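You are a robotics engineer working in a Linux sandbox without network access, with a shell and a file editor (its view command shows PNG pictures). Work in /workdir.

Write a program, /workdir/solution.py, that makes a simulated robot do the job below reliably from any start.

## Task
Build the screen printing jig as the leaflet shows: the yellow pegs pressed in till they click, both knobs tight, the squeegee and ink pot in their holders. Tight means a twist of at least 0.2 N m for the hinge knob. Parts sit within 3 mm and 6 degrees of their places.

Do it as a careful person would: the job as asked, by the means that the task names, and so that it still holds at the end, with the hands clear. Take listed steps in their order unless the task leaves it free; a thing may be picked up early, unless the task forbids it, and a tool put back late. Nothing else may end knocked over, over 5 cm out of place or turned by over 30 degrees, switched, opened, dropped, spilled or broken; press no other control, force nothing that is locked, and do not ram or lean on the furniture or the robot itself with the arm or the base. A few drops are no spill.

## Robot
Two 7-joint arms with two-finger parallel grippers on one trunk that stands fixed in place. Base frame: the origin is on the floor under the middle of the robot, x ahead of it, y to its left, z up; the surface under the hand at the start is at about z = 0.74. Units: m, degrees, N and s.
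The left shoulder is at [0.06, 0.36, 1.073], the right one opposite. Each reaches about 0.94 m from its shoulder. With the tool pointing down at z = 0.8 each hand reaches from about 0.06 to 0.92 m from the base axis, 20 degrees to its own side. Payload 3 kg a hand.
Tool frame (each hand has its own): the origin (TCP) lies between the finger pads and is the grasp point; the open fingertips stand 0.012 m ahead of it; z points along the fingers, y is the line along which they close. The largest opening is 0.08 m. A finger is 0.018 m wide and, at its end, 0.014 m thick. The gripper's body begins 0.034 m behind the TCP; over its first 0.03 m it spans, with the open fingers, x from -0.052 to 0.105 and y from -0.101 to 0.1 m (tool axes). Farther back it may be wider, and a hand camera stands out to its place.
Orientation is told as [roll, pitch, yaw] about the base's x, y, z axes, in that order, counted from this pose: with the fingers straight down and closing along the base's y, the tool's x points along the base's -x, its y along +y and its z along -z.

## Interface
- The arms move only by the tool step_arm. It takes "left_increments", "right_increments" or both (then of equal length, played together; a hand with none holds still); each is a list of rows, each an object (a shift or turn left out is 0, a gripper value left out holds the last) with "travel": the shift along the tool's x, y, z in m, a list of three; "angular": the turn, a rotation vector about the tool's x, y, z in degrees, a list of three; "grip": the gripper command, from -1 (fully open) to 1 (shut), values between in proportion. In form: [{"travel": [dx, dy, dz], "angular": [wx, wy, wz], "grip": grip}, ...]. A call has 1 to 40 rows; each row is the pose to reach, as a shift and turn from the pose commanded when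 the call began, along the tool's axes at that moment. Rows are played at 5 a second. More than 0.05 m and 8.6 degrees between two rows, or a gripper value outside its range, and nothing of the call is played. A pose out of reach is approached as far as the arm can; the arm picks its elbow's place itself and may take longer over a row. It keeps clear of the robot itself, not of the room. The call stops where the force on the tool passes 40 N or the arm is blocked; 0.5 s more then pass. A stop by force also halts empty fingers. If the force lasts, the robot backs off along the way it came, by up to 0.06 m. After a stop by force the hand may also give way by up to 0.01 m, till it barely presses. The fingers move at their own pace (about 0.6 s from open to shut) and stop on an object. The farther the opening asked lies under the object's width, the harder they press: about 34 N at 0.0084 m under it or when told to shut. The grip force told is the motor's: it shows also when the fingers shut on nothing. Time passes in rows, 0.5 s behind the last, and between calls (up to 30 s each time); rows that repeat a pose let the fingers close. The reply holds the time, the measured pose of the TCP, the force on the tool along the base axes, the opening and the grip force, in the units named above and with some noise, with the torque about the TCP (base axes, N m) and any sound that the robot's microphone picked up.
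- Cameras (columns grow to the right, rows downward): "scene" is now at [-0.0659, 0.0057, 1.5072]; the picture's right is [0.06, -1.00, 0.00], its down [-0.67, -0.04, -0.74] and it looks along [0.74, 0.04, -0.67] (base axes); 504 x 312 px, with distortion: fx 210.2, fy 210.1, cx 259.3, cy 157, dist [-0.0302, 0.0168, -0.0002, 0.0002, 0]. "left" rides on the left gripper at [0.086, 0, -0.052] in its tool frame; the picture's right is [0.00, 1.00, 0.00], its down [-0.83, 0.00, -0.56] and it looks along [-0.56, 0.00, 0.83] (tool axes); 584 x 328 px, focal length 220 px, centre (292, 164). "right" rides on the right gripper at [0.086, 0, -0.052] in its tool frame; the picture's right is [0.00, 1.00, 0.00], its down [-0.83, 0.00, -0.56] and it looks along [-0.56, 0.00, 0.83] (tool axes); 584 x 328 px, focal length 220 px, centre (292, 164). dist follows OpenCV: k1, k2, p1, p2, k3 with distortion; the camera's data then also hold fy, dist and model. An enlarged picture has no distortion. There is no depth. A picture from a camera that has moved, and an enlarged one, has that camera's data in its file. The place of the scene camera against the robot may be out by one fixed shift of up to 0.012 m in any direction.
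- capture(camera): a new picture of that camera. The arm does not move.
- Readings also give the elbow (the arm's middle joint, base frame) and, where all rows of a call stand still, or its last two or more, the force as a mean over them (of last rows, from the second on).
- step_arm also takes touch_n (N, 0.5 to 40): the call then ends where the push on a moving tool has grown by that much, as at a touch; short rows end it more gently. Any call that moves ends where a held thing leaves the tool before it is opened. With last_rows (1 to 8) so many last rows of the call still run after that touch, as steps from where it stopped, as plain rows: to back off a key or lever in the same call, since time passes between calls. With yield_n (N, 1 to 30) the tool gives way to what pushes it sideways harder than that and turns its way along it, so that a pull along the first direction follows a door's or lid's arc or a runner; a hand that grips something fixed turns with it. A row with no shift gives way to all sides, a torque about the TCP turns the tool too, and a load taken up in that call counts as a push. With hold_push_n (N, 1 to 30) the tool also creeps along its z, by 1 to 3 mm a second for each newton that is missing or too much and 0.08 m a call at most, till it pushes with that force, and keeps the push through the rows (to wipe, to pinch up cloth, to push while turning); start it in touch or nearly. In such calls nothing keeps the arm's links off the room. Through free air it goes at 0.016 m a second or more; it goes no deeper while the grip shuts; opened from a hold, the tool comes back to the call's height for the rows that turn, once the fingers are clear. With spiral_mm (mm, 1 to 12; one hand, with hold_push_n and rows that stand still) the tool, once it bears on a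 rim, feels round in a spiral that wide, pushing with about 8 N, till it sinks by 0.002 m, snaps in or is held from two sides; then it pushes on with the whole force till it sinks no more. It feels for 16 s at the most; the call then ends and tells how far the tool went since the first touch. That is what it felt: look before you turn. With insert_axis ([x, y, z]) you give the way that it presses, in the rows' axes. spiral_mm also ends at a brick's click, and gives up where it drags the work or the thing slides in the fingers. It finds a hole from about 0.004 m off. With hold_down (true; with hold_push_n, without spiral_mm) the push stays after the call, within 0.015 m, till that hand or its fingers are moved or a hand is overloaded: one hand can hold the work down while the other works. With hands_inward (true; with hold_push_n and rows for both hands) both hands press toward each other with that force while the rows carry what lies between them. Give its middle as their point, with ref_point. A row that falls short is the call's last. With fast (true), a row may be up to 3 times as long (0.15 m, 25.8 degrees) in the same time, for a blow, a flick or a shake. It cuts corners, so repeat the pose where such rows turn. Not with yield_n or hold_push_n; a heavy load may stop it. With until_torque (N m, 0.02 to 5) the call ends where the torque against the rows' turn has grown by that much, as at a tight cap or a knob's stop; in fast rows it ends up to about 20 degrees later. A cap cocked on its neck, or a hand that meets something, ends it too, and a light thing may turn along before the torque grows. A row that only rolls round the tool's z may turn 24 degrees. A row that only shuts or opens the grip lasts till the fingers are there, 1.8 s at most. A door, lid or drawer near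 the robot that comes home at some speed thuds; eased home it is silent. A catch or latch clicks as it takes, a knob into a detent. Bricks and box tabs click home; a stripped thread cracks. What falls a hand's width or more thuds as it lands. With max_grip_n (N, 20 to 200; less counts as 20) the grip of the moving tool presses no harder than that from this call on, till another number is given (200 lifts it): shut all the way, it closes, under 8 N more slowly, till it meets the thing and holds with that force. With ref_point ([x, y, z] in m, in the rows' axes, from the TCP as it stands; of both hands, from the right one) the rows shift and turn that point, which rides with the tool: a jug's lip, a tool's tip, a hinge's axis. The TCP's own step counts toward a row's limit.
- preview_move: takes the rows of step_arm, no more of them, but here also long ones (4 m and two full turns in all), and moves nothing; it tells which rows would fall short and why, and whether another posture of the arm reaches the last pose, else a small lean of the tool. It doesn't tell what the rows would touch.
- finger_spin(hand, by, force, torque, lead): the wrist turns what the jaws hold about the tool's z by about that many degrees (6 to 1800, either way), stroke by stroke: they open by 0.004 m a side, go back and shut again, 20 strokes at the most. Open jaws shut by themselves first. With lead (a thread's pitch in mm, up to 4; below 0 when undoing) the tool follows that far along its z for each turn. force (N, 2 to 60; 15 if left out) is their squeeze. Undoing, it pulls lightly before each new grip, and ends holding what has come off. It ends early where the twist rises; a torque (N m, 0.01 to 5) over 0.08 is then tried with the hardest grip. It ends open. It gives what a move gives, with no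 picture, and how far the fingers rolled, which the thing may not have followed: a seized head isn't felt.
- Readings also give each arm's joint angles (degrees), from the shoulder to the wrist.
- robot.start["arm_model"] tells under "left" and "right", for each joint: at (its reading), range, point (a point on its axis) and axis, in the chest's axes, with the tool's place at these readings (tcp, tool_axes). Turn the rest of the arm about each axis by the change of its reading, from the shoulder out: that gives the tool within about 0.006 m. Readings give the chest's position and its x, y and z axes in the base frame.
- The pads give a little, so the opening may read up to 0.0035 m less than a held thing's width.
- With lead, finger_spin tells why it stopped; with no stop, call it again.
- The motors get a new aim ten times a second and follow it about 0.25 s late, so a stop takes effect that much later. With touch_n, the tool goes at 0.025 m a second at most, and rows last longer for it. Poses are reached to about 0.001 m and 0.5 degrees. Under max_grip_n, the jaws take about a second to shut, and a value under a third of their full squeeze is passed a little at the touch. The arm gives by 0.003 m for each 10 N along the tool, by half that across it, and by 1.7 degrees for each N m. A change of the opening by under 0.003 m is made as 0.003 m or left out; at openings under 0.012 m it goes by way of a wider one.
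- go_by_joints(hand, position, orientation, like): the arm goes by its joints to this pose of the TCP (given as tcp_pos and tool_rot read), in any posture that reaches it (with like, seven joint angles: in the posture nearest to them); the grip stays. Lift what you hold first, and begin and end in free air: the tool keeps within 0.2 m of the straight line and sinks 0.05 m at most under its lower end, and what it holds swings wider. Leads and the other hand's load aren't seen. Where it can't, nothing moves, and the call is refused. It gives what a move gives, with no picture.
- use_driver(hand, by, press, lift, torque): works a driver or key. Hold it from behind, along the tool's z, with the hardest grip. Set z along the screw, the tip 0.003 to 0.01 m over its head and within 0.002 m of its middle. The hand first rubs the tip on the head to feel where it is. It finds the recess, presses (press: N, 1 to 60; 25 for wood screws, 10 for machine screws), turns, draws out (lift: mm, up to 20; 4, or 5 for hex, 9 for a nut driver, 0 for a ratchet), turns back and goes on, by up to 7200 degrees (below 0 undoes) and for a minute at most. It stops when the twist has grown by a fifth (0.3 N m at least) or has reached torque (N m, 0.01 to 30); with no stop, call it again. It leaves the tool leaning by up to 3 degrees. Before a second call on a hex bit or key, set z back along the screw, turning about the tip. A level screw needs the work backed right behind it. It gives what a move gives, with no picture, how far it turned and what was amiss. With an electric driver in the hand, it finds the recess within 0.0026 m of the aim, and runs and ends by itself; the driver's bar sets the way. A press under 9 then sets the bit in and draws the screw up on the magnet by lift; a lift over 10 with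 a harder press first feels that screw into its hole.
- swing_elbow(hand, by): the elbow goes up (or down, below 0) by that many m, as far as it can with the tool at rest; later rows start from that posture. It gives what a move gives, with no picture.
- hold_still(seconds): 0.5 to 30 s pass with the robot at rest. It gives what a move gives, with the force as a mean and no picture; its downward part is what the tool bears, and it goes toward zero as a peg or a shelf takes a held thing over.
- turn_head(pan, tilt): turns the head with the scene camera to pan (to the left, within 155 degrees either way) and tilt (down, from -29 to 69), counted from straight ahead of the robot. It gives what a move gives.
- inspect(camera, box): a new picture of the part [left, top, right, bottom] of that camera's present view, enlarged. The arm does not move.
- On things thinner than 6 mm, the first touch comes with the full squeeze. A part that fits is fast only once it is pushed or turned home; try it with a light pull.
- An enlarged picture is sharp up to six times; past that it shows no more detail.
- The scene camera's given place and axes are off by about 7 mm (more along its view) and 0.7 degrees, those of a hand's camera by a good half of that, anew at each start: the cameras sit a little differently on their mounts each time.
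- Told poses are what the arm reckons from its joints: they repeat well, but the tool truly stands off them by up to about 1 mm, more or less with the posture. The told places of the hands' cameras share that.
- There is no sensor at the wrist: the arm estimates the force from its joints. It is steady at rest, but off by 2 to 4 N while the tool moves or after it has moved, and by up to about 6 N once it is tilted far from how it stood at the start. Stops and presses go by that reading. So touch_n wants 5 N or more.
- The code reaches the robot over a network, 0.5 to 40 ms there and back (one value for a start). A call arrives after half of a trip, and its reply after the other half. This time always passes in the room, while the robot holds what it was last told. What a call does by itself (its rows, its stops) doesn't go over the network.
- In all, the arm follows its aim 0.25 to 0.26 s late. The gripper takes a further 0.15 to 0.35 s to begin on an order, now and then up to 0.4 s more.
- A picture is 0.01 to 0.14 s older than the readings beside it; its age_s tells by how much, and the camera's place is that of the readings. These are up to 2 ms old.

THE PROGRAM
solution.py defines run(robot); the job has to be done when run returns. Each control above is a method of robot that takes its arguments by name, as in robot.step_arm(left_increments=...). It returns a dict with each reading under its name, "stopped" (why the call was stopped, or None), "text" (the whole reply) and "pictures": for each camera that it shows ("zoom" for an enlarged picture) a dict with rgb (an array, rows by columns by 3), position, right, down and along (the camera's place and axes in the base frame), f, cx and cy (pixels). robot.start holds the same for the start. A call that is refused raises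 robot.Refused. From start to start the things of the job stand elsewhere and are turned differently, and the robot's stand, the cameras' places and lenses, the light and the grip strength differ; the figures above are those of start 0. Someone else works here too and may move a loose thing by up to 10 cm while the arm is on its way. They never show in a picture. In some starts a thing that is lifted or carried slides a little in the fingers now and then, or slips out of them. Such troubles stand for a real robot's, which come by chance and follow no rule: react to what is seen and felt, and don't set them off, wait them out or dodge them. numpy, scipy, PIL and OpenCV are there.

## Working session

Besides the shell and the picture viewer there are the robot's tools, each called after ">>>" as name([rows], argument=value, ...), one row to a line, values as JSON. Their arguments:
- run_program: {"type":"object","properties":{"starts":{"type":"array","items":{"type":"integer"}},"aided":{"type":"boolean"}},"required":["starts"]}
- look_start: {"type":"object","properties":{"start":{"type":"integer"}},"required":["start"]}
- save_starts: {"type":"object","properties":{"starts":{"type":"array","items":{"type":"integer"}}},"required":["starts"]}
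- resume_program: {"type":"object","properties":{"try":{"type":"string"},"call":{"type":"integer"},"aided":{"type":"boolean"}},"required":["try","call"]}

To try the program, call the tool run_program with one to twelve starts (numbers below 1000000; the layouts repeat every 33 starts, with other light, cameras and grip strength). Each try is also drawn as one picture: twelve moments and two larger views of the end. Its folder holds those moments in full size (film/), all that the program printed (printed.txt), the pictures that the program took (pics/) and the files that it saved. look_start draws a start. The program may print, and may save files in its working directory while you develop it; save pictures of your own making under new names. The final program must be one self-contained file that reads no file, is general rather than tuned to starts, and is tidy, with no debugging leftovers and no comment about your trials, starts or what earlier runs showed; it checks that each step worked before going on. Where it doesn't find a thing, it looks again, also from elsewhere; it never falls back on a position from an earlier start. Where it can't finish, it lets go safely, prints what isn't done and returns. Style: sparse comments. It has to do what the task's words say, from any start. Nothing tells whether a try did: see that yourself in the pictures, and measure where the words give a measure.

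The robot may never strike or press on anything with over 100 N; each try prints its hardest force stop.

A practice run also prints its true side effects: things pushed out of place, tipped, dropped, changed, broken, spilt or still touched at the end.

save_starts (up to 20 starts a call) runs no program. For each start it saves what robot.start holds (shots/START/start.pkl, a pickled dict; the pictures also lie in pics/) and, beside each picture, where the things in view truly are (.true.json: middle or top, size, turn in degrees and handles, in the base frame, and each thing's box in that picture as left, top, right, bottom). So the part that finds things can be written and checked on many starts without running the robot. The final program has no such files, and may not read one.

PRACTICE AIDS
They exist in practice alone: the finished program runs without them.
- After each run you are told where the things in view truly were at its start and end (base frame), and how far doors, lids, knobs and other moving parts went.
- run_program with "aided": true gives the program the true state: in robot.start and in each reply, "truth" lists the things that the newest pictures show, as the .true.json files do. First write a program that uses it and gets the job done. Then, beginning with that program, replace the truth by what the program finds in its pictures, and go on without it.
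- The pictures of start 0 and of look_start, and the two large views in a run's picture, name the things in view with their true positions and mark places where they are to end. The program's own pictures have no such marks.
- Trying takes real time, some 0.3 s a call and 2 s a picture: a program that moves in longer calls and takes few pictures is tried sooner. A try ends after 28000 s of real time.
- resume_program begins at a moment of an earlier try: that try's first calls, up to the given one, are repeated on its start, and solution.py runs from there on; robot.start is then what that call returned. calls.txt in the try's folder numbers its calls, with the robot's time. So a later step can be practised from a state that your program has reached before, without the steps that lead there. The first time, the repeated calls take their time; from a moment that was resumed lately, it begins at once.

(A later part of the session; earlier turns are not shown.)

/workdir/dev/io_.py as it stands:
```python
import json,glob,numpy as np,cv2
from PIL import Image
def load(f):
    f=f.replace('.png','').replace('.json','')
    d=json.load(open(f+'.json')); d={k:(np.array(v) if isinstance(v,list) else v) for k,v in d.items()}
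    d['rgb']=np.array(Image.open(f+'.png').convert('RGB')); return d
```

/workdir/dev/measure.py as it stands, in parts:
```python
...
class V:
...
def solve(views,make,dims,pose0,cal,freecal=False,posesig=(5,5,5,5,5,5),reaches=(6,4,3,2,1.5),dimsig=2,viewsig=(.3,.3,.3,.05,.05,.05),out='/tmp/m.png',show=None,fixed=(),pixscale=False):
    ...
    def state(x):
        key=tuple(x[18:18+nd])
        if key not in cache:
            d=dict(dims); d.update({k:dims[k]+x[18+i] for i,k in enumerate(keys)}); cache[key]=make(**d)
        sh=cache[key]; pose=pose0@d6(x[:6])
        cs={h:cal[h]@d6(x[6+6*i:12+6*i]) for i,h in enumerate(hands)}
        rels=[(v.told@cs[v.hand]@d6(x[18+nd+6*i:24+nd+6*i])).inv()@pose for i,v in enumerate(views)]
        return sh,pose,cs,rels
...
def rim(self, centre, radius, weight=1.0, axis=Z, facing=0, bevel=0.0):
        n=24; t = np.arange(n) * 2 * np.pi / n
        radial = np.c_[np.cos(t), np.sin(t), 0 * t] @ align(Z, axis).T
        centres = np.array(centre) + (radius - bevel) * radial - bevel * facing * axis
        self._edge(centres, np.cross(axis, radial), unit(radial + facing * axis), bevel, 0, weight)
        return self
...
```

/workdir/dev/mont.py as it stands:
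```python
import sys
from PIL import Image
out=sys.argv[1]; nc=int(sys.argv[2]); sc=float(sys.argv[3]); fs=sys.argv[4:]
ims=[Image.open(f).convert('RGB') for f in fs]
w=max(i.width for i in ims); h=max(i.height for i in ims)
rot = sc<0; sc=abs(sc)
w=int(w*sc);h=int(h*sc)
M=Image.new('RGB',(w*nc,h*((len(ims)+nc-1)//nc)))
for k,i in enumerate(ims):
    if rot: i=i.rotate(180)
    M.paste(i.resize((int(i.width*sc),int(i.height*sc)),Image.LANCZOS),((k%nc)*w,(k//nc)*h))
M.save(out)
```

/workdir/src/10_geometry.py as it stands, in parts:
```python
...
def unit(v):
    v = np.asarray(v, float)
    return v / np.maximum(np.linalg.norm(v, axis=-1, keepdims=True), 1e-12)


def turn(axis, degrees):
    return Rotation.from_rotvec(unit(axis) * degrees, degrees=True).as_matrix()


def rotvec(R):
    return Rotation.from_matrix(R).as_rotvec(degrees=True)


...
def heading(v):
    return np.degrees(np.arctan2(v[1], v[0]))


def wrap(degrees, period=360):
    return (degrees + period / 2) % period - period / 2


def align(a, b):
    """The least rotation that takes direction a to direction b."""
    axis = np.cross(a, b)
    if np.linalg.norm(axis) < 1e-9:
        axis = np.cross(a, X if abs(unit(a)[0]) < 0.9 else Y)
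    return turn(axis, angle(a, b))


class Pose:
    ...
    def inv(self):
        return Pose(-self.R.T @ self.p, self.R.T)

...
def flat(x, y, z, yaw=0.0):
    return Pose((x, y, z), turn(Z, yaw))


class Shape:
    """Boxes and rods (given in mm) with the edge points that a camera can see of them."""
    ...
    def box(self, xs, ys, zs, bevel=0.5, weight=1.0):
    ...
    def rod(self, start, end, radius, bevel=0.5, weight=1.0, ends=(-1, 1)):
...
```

View /tmp/m.png

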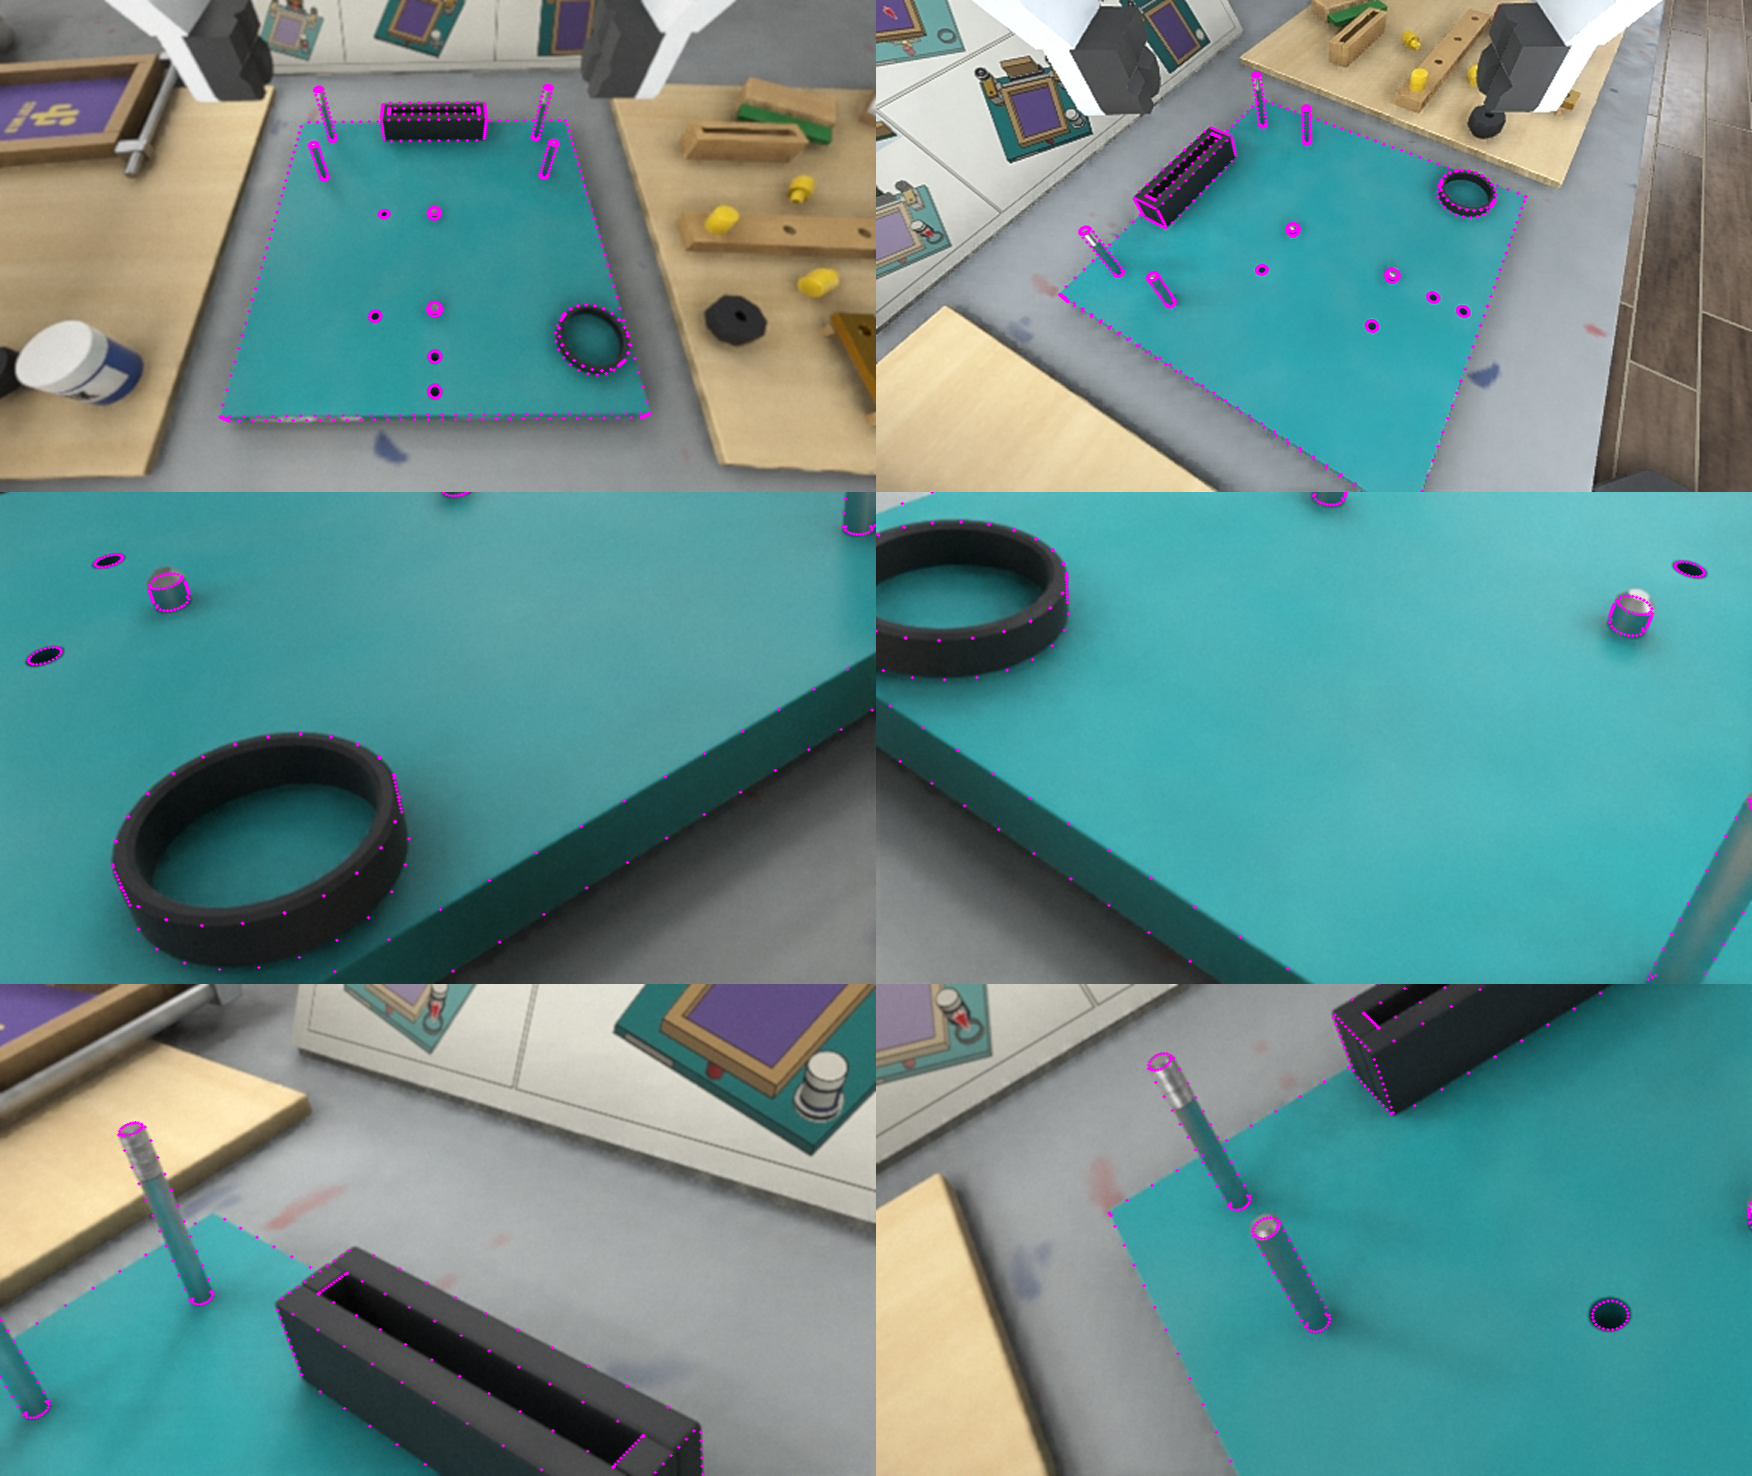

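```bash
cd /workdir
cat > dev/m_parts.py <<'E'
exec(open('dev/measure.py').read())
import pickle
cal={h:Pose(*c) for h,c in pickle.load(open('dev/cal0.pkl','rb')).items()}
R='runs/006_start0/pics/'
def vs(s,h='right'): return [V(R+n+'_zoom',h) for n in s.split()]
kw=dict(reaches=(2.5,2,1.5,1,1,.7,.5,.5),pixscale=True)
def bar(L,W,H,hx,hr):
    s=Shape().box((-L/2,L/2),(-W/2,W/2),(-H/2,H/2),0.4)
    for x in (-hx,hx): s.rim((x,0,H/2),hr)
    return s
print('shim'); solve(vs('112 115 119'),bar,dict(L=66,W=22,H=8,hx=22,hr=3.5),flat(.626,-.356,.752,115+90),cal,out='/tmp/1.png',show=(0,1),**kw)
print('keeper'); solve(vs('133 136 140'),bar,dict(L=66,W=22,H=6,hx=22,hr=3.5),flat(.633,-.198,.759,-4),cal,out='/tmp/2.png',show=(0,1),**kw)
def block(L,W,H,hx,hr,g,gz,c):
    s=Shape().box((-L/2,L/2),(-W/2,W/2),(-H/2,gz),0.4)
    for k in (-1,1):
        s.box((k*g,k*L/2),(-W/2,W/2),(gz,H/2),0.4); s.rim((k*hx,0,H/2),hr)
    return s
print('block'); solve(vs('122 126 129'),block,dict(L=66,W=22,H=22,hx=22,hr=3.5,g=5.5,gz=0,c=0),flat(.649,-.253,.759,-17),cal,out='/tmp/3.png',show=(0,1),**kw)
solve(vs('218 221 225','left'),block,dict(L=66,W=22,H=22,hx=22,hr=3.5,g=5.5,gz=0,c=0),flat(.632,.407,.759,1),cal,out='/tmp/4.png',show=(0,1),**kw)
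def peg(hr,hl,sr,sl):
    return Shape().rod((0,0,0),(0,0,hl),hr,1).rod((0,0,-sl),(0,0,0),sr,1.5,ends=(-1,))
print('peg'); solve(vs('158 161 165'),peg,dict(hr=7,hl=14,sr=3.2,sl=10),Pose((.691,-.2,.755),align(Z,[np.cos(np.radians(115)),np.sin(np.radians(115)),0]))@Pose((0,0,-.002)),cal,out='/tmp/5.png',show=(0,1),posesig=(5,5,5,20,20,.01),**kw)
def knob(r,h0,h1,r2,hr):
    return Shape().rod((0,0,h0),(0,0,h1),r,1.5).rod((0,0,0),(0,0,h0),r2,.5,ends=(-1,)).rim((0,0,h1),hr)
print('knob'); solve(vs('168 171 175'),knob,dict(r=13.3,h0=6,h1=19,r2=7,hr=3),flat(.662,-.128,.748),cal,out='/tmp/6.png',show=(0,1),posesig=(5,5,.3,.5,.5,.01),**kw)
E
python3 dev/m_parts.py; python3 dev/mont.py /tmp/m.png 1 0.6 /tmp/[1-6].png
```

```text
shim
median px 0.1287170239295123 pose [ 626.323 -356.071  752.708] [   0.473    0.099 -154.754]
{'L': (65.81, 0.15), 'W': (21.82, 0.07), 'H': (7.75, 0.09), 'hx': (21.96, 0.06), 'hr': (3.41, 0.03)}
keeper
median px 0.21527926797493527 pose [ 632.083 -197.884  759.846] [ 0.202 -0.249 -3.56 ]
{'L': (65.66, 0.15), 'W': (21.8, 0.07), 'H': (5.61, 0.1), 'hx': (21.98, 0.07), 'hr': (3.44, 0.03)}
block
median px 0.2822571605831192 pose [ 648.901 -253.155  759.421] [  0.262  -0.237 -16.62 ]
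{'L': (66.0, 0.16), 'W': (22.2, 0.06), 'H': (21.56, 0.12), 'hx': (21.98, 0.07), 'hr': (3.35, 0.03), 'g': (4.57, 0.04), 'gz': (-0.05, 0.08), 'c': (0.0, 2.0)}
median px 0.19096241105850234 pose [631.741 406.669 759.62 ] [-0.297 -0.007  1.204]
{'L': (65.85, 0.15), 'W': (22.0, 0.06), 'H': (21.68, 0.2), 'hx': (21.99, 0.07), 'hr': (3.47, 0.04), 'g': (6.55, 0.05), 'gz': (-0.18, 0.11), 'c': (0.0, 2.0)}
peg
median px 0.28012616055498435 pose [ 692.412 -203.201  755.888] [-90.182 -24.999  25.921]
{'hr': (7.06, 0.02), 'hl': (15.35, 0.07), 'sr': (3.6, 0.02), 'sl': (8.4, 0.07)}
knob
median px 0.47617976854330923 pose [ 661.957 -127.727  748.19 ] [ 0.093 -0.493 -0.   ]
{'r': (14.51, 0.03), 'h0': (7.06, 0.36), 'h1': (18.66, 0.34), 'r2': (8.23, 0.34), 'hr': (3.27, 0.02)}
```

View /tmp/m.png

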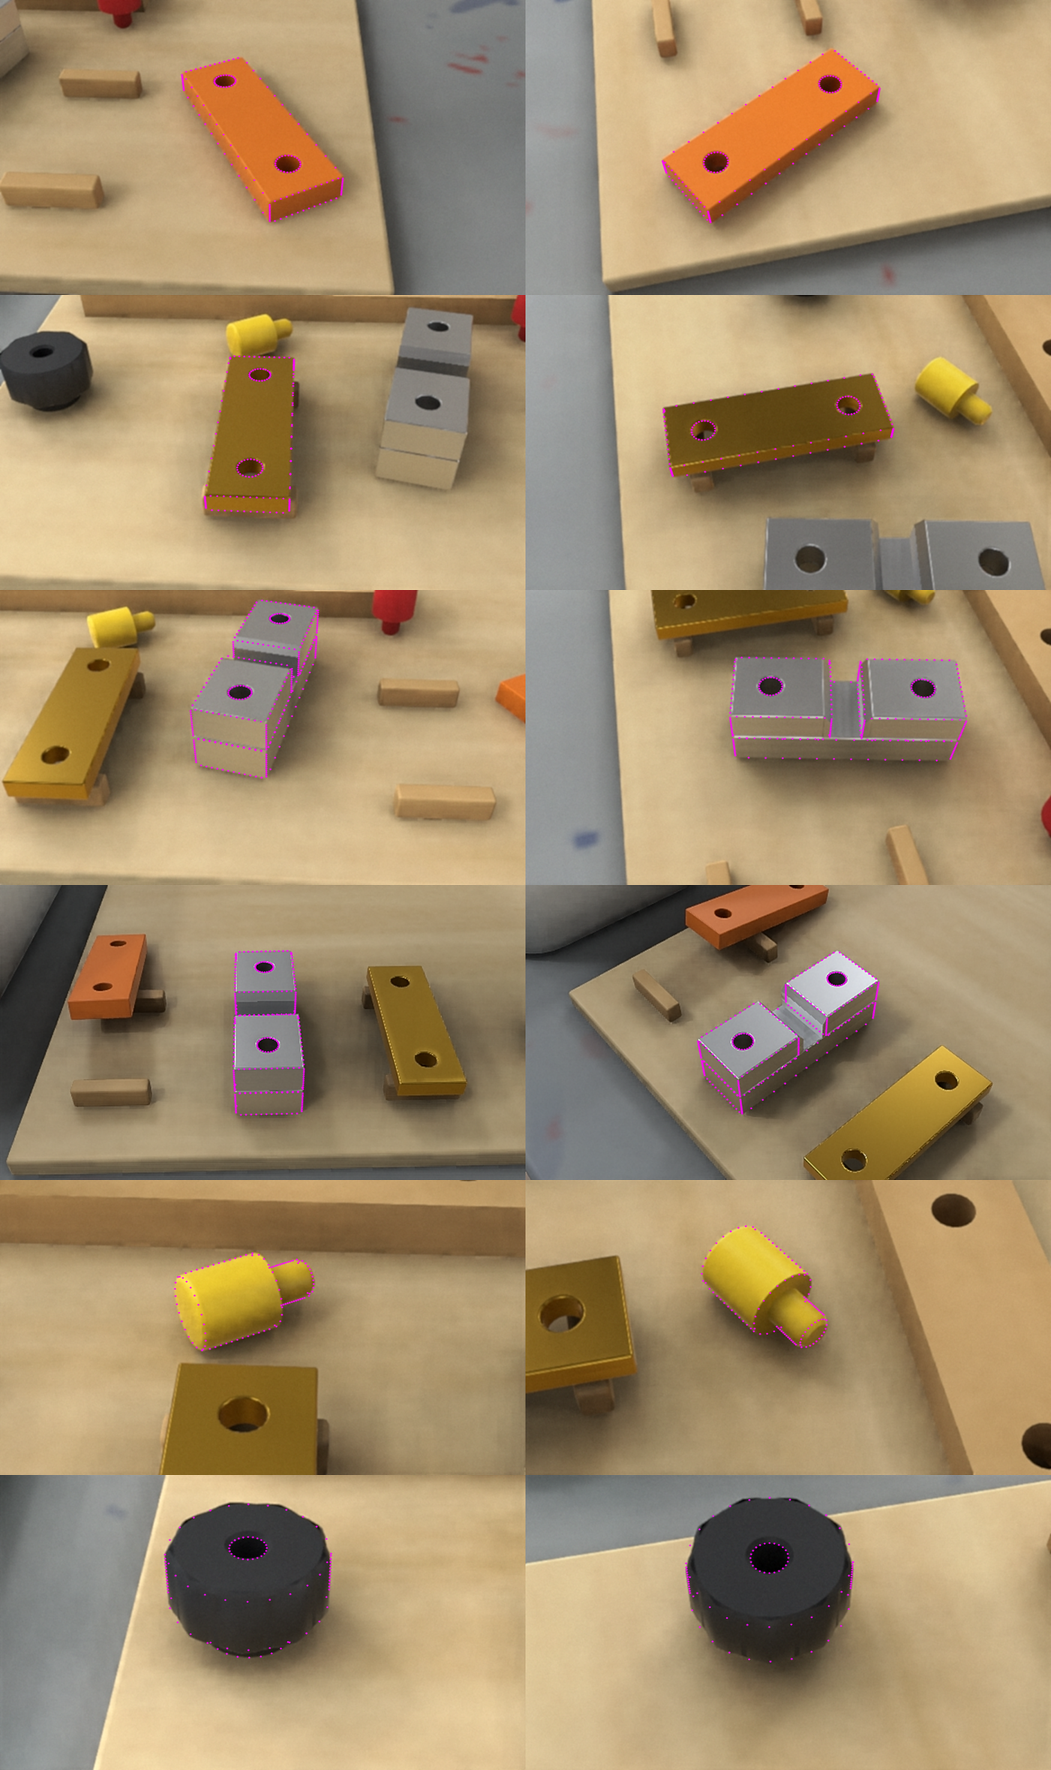

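```bash
cd /workdir; cat > dev/m_parts2.py <<'E'
exec(open('dev/measure.py').read())
import pickle
cal={h:Pose(*c) for h,c in pickle.load(open('dev/cal0.pkl','rb')).items()}
R='runs/006_start0/pics/'
def vs(s,h='right'): return [V(R+n+'_zoom',h) for n in s.split()]
kw=dict(reaches=(3,2.5,2,1.5,1,1,.7,.5,.5),pixscale=True)
def platen(L,W,H,t):
    return Shape().box((-L/2,L/2),(-W/2,W/2),(0,H-t),0.5).box((-L/2,L/2),(-W/2,W/2),(H-t,H),0.5)
print('platen'); solve(vs('102 106'),platen,dict(L=114,W=56,H=14,t=3),flat(.837,-.389,.7485,46),cal,out='/tmp/1.png',show=(0,1),posesig=(5,5,.3,.5,.5,5),**kw)
def sq(L,T,z1,z2,bl,bt):
    return Shape().box((-L/2,L/2),(-T/2,T/2),(z1,z2),3).box((-bl/2,bl/2),(-bt/2,bt/2),(0,z1+1),.5)
print('sq'); solve(vs('145 149 152'),sq,dict(L=72,T=18,z1=22,z2=55,bl=70,bt=6),flat(.858,-.257,.7575,60)@Pose(R=turn(X,90))@Pose((0,0,-.0275)),cal,out='/tmp/2.png',show=(0,1),posesig=(5,5,5,5,5,5),**kw)
def screen(x0,x1,W,w,H,mz,ar,az,al,ly0,ly1,lx1,lz0,lz1):
    s=Shape()
    for k in (-1,1):
        s.box((x0,x1),(k*W,k*(W-w)),(0,H)); s.box((x1,lx1),(k*ly0,k*ly1),(lz0,lz1))
    s.box((x0,x0+w),(w-W,W-w),(0,H)).box((x1-w,x1),(w-W,W-w),(0,H)).box((x0+w,x1-w),(w-W,W-w),(0,mz),0)
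    return s.rod((0,-al,az),(0,al,az),ar)
print('screen'); solve(vs('194 197 200','left'),screen,dict(x0=-191,x1=-18,W=59,w=14,H=16,mz=1,ar=4,az=8,al=95,ly0=58,ly1=70,lx1=6,lz0=2,lz1=14),flat(.873,.39,.7485,-83)@Pose((.0925,0,0)),cal,out='/tmp/3.png',show=(0,2),posesig=(3,3,.3,.5,.5,3),dimsig=4,reaches=(6,5,4,3,2.5,2,1.5,1,1,1),pixscale=True)
def pot(r,R,h,H):
    return Shape().rod((0,0,0),(0,0,h),r,1,ends=(-1,)).rod((0,0,h),(0,0,H),R,1)
print('pot'); solve(vs('206 209 213','left'),pot,dict(r=15.5,R=16.5,h=33,H=44),flat(.635,.235,.7485),cal,out='/tmp/4.png',show=(0,1),posesig=(5,5,.3,.5,.5,.01),**kw)
def peg(hr,hl,sr,sl):
    return Shape().rod((0,0,0),(0,0,hl),hr,1).rod((0,0,-sl),(0,0,0),sr,1.5,ends=(-1,))
print('bumper'); solve(vs('122 112 180 187'),peg,dict(hr=8,hl=17,sr=3.5,sl=9),flat(.697,-.305,.7575),cal,out='/tmp/5.png',show=(2,3),posesig=(5,5,2,1,1,.01),**kw)
def tray(L,W,H,hr,sx,sy,sl,sw,sh,il,iw):
    s=Shape().box((-W/2,W/2),(-L/2,L/2),(0,H))
    for y in (-75,-25,25,75): s.rim((0,y,H),hr)
    return s.box((sx-sw/2,sx+sw/2),(sy-sl/2,sy+sl/2),(0,sh)).box((sx-iw/2,sx+iw/2),(sy-il/2,sy+il/2),(sh-1,sh),0)
print('rack'); solve(vs('180 184 187 145 149 152'),tray,dict(L=180,W=24,H=12,hr=3.7,sx=90,sy=25,sl=84,sw=20,sh=22,il=72,iw=7),flat(.726,-.219,.7485,-4),cal,out='/tmp/6.png',show=(0,1),posesig=(5,5,.3,.5,.5,2),dimsig=4,reaches=(6,5,4,3,2.5,2,1.5,1,1,1),pixscale=True)
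E
python3 dev/m_parts2.py; python3 dev/mont.py /tmp/m.png 1 0.62 /tmp/[1-6].png
```

```text
platen
median px 0.20686840183242297 pose [ 836.719 -388.287  748.459] [ 0.019 -0.058 46.483]
{'L': (113.88, 0.25), 'W': (55.9, 0.17), 'H': (14.04, 0.33), 't': (4.14, 0.27)}
sq
median px 0.2455920701959305 pose [ 834.069 -243.593  757.061] [89.984 -0.026 60.281]
{'L': (71.59, 0.24), 'T': (17.67, 0.4), 'z1': (18.68, 0.12), 'z2': (54.01, 0.19), 'bl': (69.68, 0.17), 'bt': (5.45, 0.15)}
screen
median px 0.2681673670161158 pose [883.441 299.415 748.472] [  0.011   0.086 -83.192]
{'x0': (-189.44, 0.34), 'x1': (-15.03, 0.14), 'W': (64.6, 0.14), 'w': (13.86, 0.08), 'H': (15.72, 0.3), 'mz': (1.55, 0.35), 'ar': (2.24, 0.09), 'az': (8.92, 0.35), 'al': (94.47, 0.24), 'ly0': (60.45, 0.17), 'ly1': (72.08, 0.18), 'lx1': (7.07, 0.17), 'lz0': (1.52, 0.53), 'lz1': (12.83, 0.32)}
pot
median px 0.17608611355398907 pose [635.606 234.79  748.714] [-0.204 -0.21   0.   ]
{'r': (15.87, 0.07), 'R': (16.58, 0.04), 'h': (32.05, 0.21), 'H': (43.51, 0.18)}
bumper
median px 0.19527590486047863 pose [ 696.656 -304.26   757.194] [-0.256 -0.073  0.   ]
{'hr': (7.95, 0.06), 'hl': (16.88, 0.25), 'sr': (3.47, 0.05), 'sl': (8.12, 0.18)}
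rack
median px 0.21844521162411182 pose [ 726.222 -218.872  748.358] [ 0.028 -0.125 -3.614]
{'L': (186.07, 0.3), 'W': (26.37, 0.15), 'H': (12.3, 0.19), 'hr': (3.7, 0.04), 'sx': (89.87, 0.13), 'sy': (24.94, 0.12), 'sl': (83.51, 0.14), 'sw': (21.85, 0.08), 'sh': (21.97, 0.13), 'il': (72.17, 0.14), 'iw': (7.48, 0.08)}
```

View /tmp/m.png

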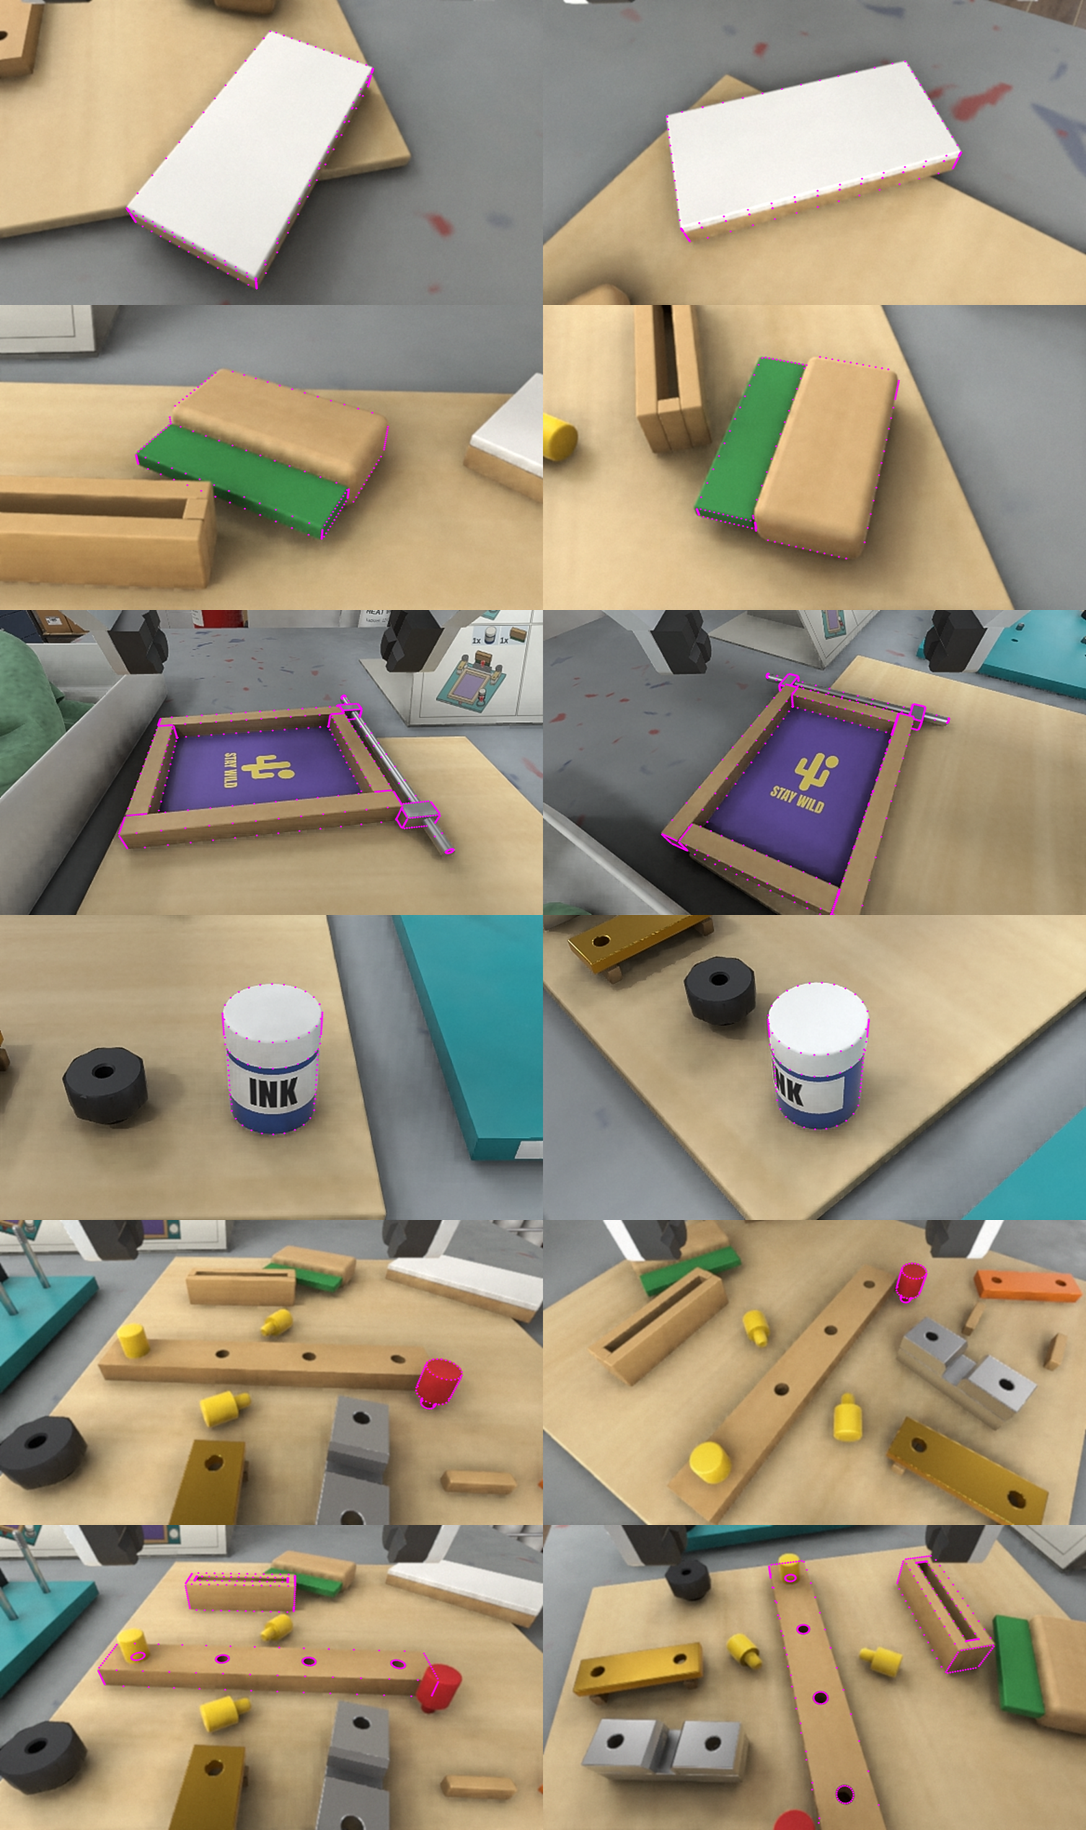

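```bash
cd /workdir
cat > /tmp/o.py <<'E'
import sys,pickle; sys.path.insert(0,'dev')
from io_ import *
def ortho(p,x0,x1,y0,y1,z,res):
    xs=np.arange(x1,x0,-res); ys=np.arange(y1,y0,-res)
    X,Y=np.meshgrid(xs,ys,indexing='ij'); D=np.stack([X,Y,0*X+z],-1)-p['position']
    d=D@p['along']; u=p['cx']+p['f']*(D@p['right'])/d; v=p['cy']+p['f']*(D@p['down'])/d
    return cv2.remap(p['rgb'],u.astype('f4'),v.astype('f4'),cv2.INTER_CUBIC)
ims=[]
for i in range(20):
    s=pickle.load(open(f'shots/{i}/start.pkl','rb'))
    b=[t for t in json.load(open(f'shots/{i}/pics/000_scene.true.json'))['things'] if 'base' in t['name']][0]['centre']
    if i==6: b=[.782,0]
    im=ortho(s['pictures']['left'],b[0]-0.3,b[0]+0.3,b[1]-0.1,b[1]+0.8,0.7485,0.002)
    im[::50,::4]=(255,0,0); im[::4,::50]=(255,0,0)
    cv2.putText(im,str(i),(5,25),0,.8,(255,255,0),2)
    ims.append(im[:300,:450])
Image.fromarray(np.vstack([np.hstack(ims[i:i+4]) for i in range(0,20,4)])).save('/tmp/m.png')
E
python3 /tmp/o.py
```

```text
(no output)
```

View /tmp/m.png

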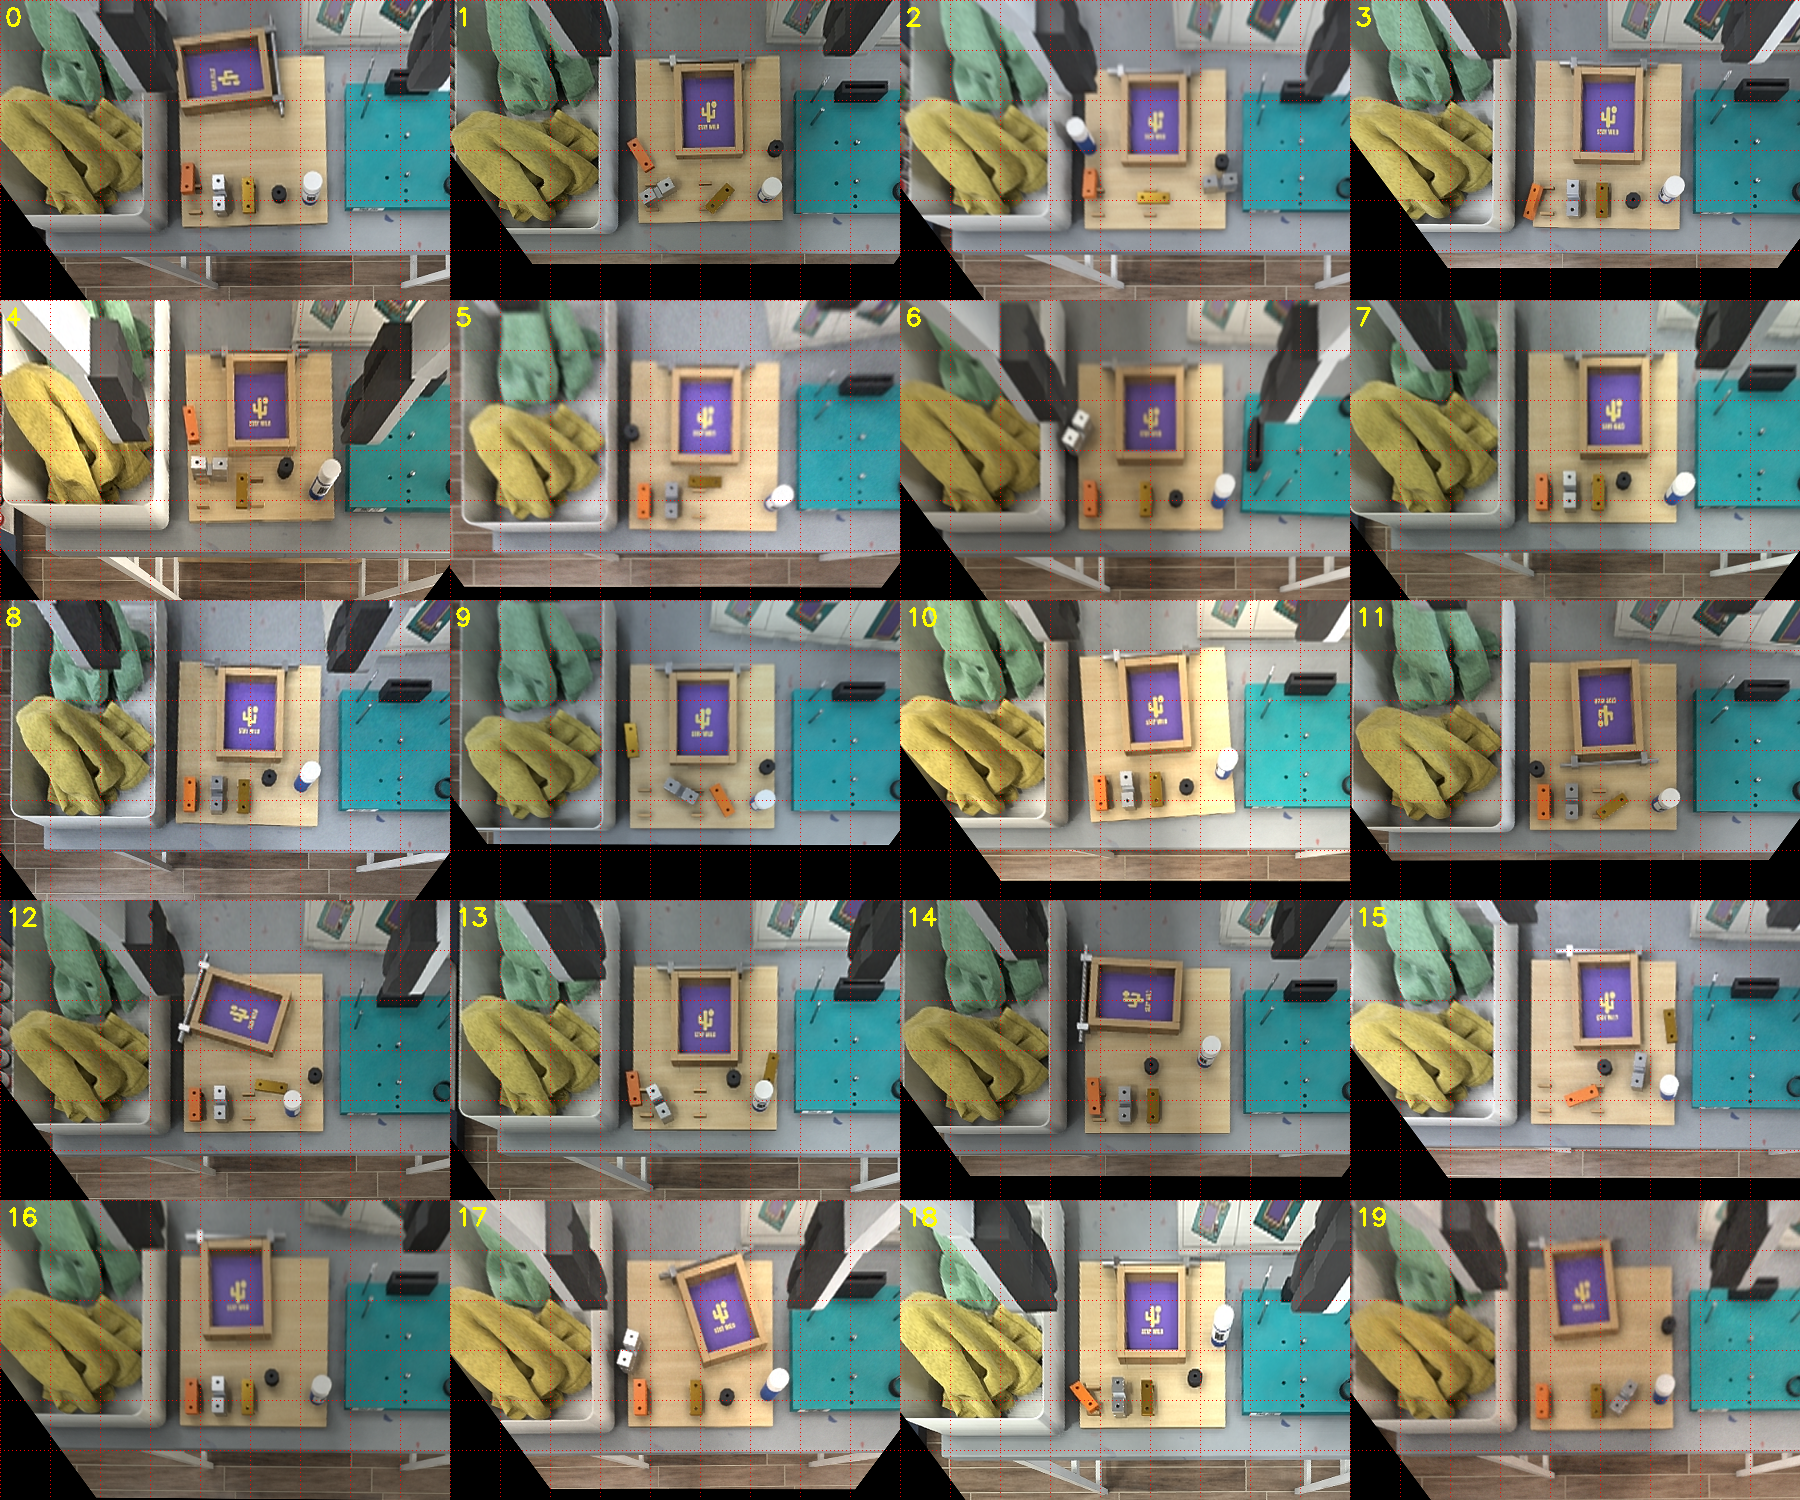

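```bash
cd /workdir
cat > src/30_arm.py <<'E'

# ---------------------------------------------------------------- arms

DOWN = np.diag([-1.0, 1.0, -1.0])
LENS = np.array([0.086, 0, -0.052])
GAZE = unit([-0.563, 0, 0.826])
WIDE_OPEN = 0.08
ARM_LENGTH = 0.719


def tool_axes(yaw, lean=(0, 0)):
    """Fingers down, turned by yaw, then leant by a rotation vector in the level plane (degrees)."""
    return Rotation.from_rotvec([*lean, 0], degrees=True).as_matrix() @ turn(Z, yaw) @ DOWN


def yaw_and_lean(R):
    lean = align(-Z, R[:, 2])
    return heading((lean.T @ R @ DOWN)[:, 0]), rotvec(lean)[:2]


class Arm:
    def __init__(self, link, side):
        self.link, self.side = link, side
        self.sign = 1 if side == "left" else -1
        chest = np.array(link.state["chest position"])
        self.shoulder = chest + link.state["arm_model"][side]["point"][0]
        self.lens_error = Pose()
        self.opening = WIDE_OPEN

    def read(self, name):
        return np.array(self.link.state[f"{self.side}_{name}"], float)

    @property
    def pose(self):
        return Pose(self.read("tcp_pos"), Rotation.from_euler("xyz", self.read("tool_rot"), degrees=True).as_matrix() @ DOWN)

    @property
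    def width(self):
        return float(self.read("grip_width"))

    def stretch(self, p, z):
        """Distance from the shoulder to the wrist for tool points p and finger directions z."""
        d = p - 0.207 * z - self.shoulder
        along = (d * z).sum(-1)
        across = np.sqrt(np.maximum((d * d).sum(-1) - along ** 2, 0))
        return np.hypot(along, across - 0.088)

    def easy_yaw(self, p):
        """The yaw at the middle of the last joint's range."""
        d = np.asarray(p) - self.shoulder
        return np.degrees(np.arctan2(d[..., 1], d[..., 0])) - 45 * self.sign

    def path(self, poses, step, swing):
        """Poses in small steps through the given ones, turning the way the wrist allows."""
        def coordinates(pose):
            yaw, lean = yaw_and_lean(pose.R)
            easy = self.easy_yaw(pose.p)
            return np.r_[pose.p, easy + wrap(yaw - easy), lean]

        out = []
        for a, b in zip(map(coordinates, poses), map(coordinates, poses[1:])):
            d = b - a
            n = int(np.ceil(max(np.linalg.norm(d[:3]) / step, np.hypot(d[3], np.linalg.norm(d[4:])) / swing, 1e-3)))
            out += [Pose(c[:3], tool_axes(c[3], c[4:])) for c in a + np.outer(np.arange(1, n + 1) / n, d)]
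        return out

    def rows(self, start, poses):
        rows, last = [], np.zeros(3)
        for pose in poses:
            change = start.inv() @ pose
            v = rotvec(change.R)
            last = min((v, v - 360 * unit(v)), key=lambda w: np.linalg.norm(w - last))
            rows.append({"travel": change.p.tolist(), "angular": last.tolist()})
        return rows

    def step(self, rows, **options):
        return self.link.call("step_arm", **{self.side + "_increments": rows}, **options)

    def move(self, *targets, step=0.04, opening=None, **options):
        """Goes through the targets. Returns whether it got to the last one unhindered."""
        todo = self.path([self.pose, *targets], step, 7.5)
        while todo:
            start = self.pose
            count = next((i for i, pose in enumerate(todo[:40]) if np.linalg.norm(rotvec(start.R.T @ pose.R)) > 160), 40)
            rows, todo = self.rows(start, todo[:count]), todo[count:]
            if opening is not None:
                self.opening = opening
                rows[0]["grip"] = 1 - 2 * opening / WIDE_OPEN
            reply = self.step(rows, **options)
            if reply["stopped"] or "out of reach" in reply["text"]:
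                return False
        return True

    def set_jaws(self, opening, **options):
        self.opening = opening
        return self.step([{"grip": 1 - 2 * opening / WIDE_OPEN}], **options)


class Link:
    """The robot and its latest readings."""

    def __init__(self, robot):
        self.robot, self.state = robot, dict(robot.start)

    def call(self, name, **arguments):
        reply = getattr(self.robot, name)(**arguments)
        self.state.update(reply)
        return reply
E
cat > dev/t1.py <<'E'
def run(robot):
    L=Link(robot); a=Arm(L,'right'); b=Arm(L,'left')
    log=open('log.txt','w')
    def P(*x): print(*x,file=log,flush=True)
    def err(arm,t): 
        d=arm.pose; return np.round((d.p-t.p)*1000,2),np.round(rotvec(d.R@t.R.T),2)
    def zoom(arm,z,c=(292,164)):
        w,h=292/z,164/z
        return robot.inspect(camera=arm.side,box=[c[0]-w,c[1]-h,c[0]+w,c[1]+h])
    def look(arm,pt,yaw,pitch,dist,z):
        R=turn(Z,yaw)@turn(Y,pitch)@DOWN
        t=Pose(np.array(pt)-R@GAZE*dist-R@LENS,R)
        P('look',arm.move(t),t.p); return zoom(arm,z)
    # bin, leaflet, table edge
    look(b,[0.72,0.5,0.78],0,0,0.4,1); look(b,[0.75,0.52,0.8],80,-10,0.35,1); look(b,[0.6,0.55,0.8],10,-30,0.3,1)
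    look(b,[0.95,0.1,0.8],-20,-15,0.45,1)
    b.move(Pose([0.42,0.5,1.0],DOWN))
    look(a,[0.95,0.0,0.8],10,-15,0.45,1)
    a.move(Pose([0.45,0.0,0.95],tool_axes(0,(0,-30))))
    a.move(Pose([0.47,0.05,0.80],tool_axes(0,(0,-54)))); zoom(a,1.5); zoom(a,4,(400,175))
    a.move(Pose([0.45,0.0,0.95],tool_axes(0,(0,-30))))
    for t in (Pose([0.7,-0.1,0.86],tool_axes(20)),Pose([0.7,-0.1,0.82],tool_axes(20)),Pose([0.8,-0.15,0.87],tool_axes(170,(0,-15)))):
        a.move(t); P('move',err(a,t),a.read('ft_force'),a.read('torque'))
        L.call('hold_still',seconds=0.5); P(' still',err(a,t),a.read('ft_force'),a.read('torque'))
        for k in range(3):
            a.move(t); P('  again',err(a,t),a.read('ft_force'),a.read('torque'))
    # handover geometry
    A=Pose([0.62,0.0,0.9],tool_axes(90,(45,0)))
    P(a.move(Pose([0.62,-0.1,0.95],tool_axes(90)),A,opening=0.007),L.state['text'])
    B=A@Pose([-0.024,0,0.006],np.array([[0,0,1],[0,-1,0],[1,0,0.]]))
    P(yaw_and_lean(B.R))
    P(b.move(B@Pose([0,0,-0.06]),opening=0.03),L.state['text']); zoom(b,2.5,(292,215))
    for d in (0.03,0.01,0.003,0):
        t=B@Pose([0,0,-d]); P(d,b.move(t,step=0.005),err(b,t),L.state['stopped'],[l for l in L.state['text'].split('\n') if 'reach' in l or 'clear' in l],b.read('ft_force'))
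    b.set_jaws(0.014); P(L.state['text'])
    zoom(b,2.5,(292,250)); zoom(a,2.5,(292,250))
    b.move(B@Pose([0,0,-0.06]),opening=0.08)
    a.move(Pose([0.62,-0.1,0.95],tool_axes(60)),opening=0.04)
    look(b,a.pose.p,-90,-56,0.2,4)
    a.move(Pose([0.62,-0.1,0.95],tool_axes(90))); zoom(b,3.5)
E
cat src/10_geometry.py src/30_arm.py dev/t1.py > solution.py
```

```text
(no output)
```

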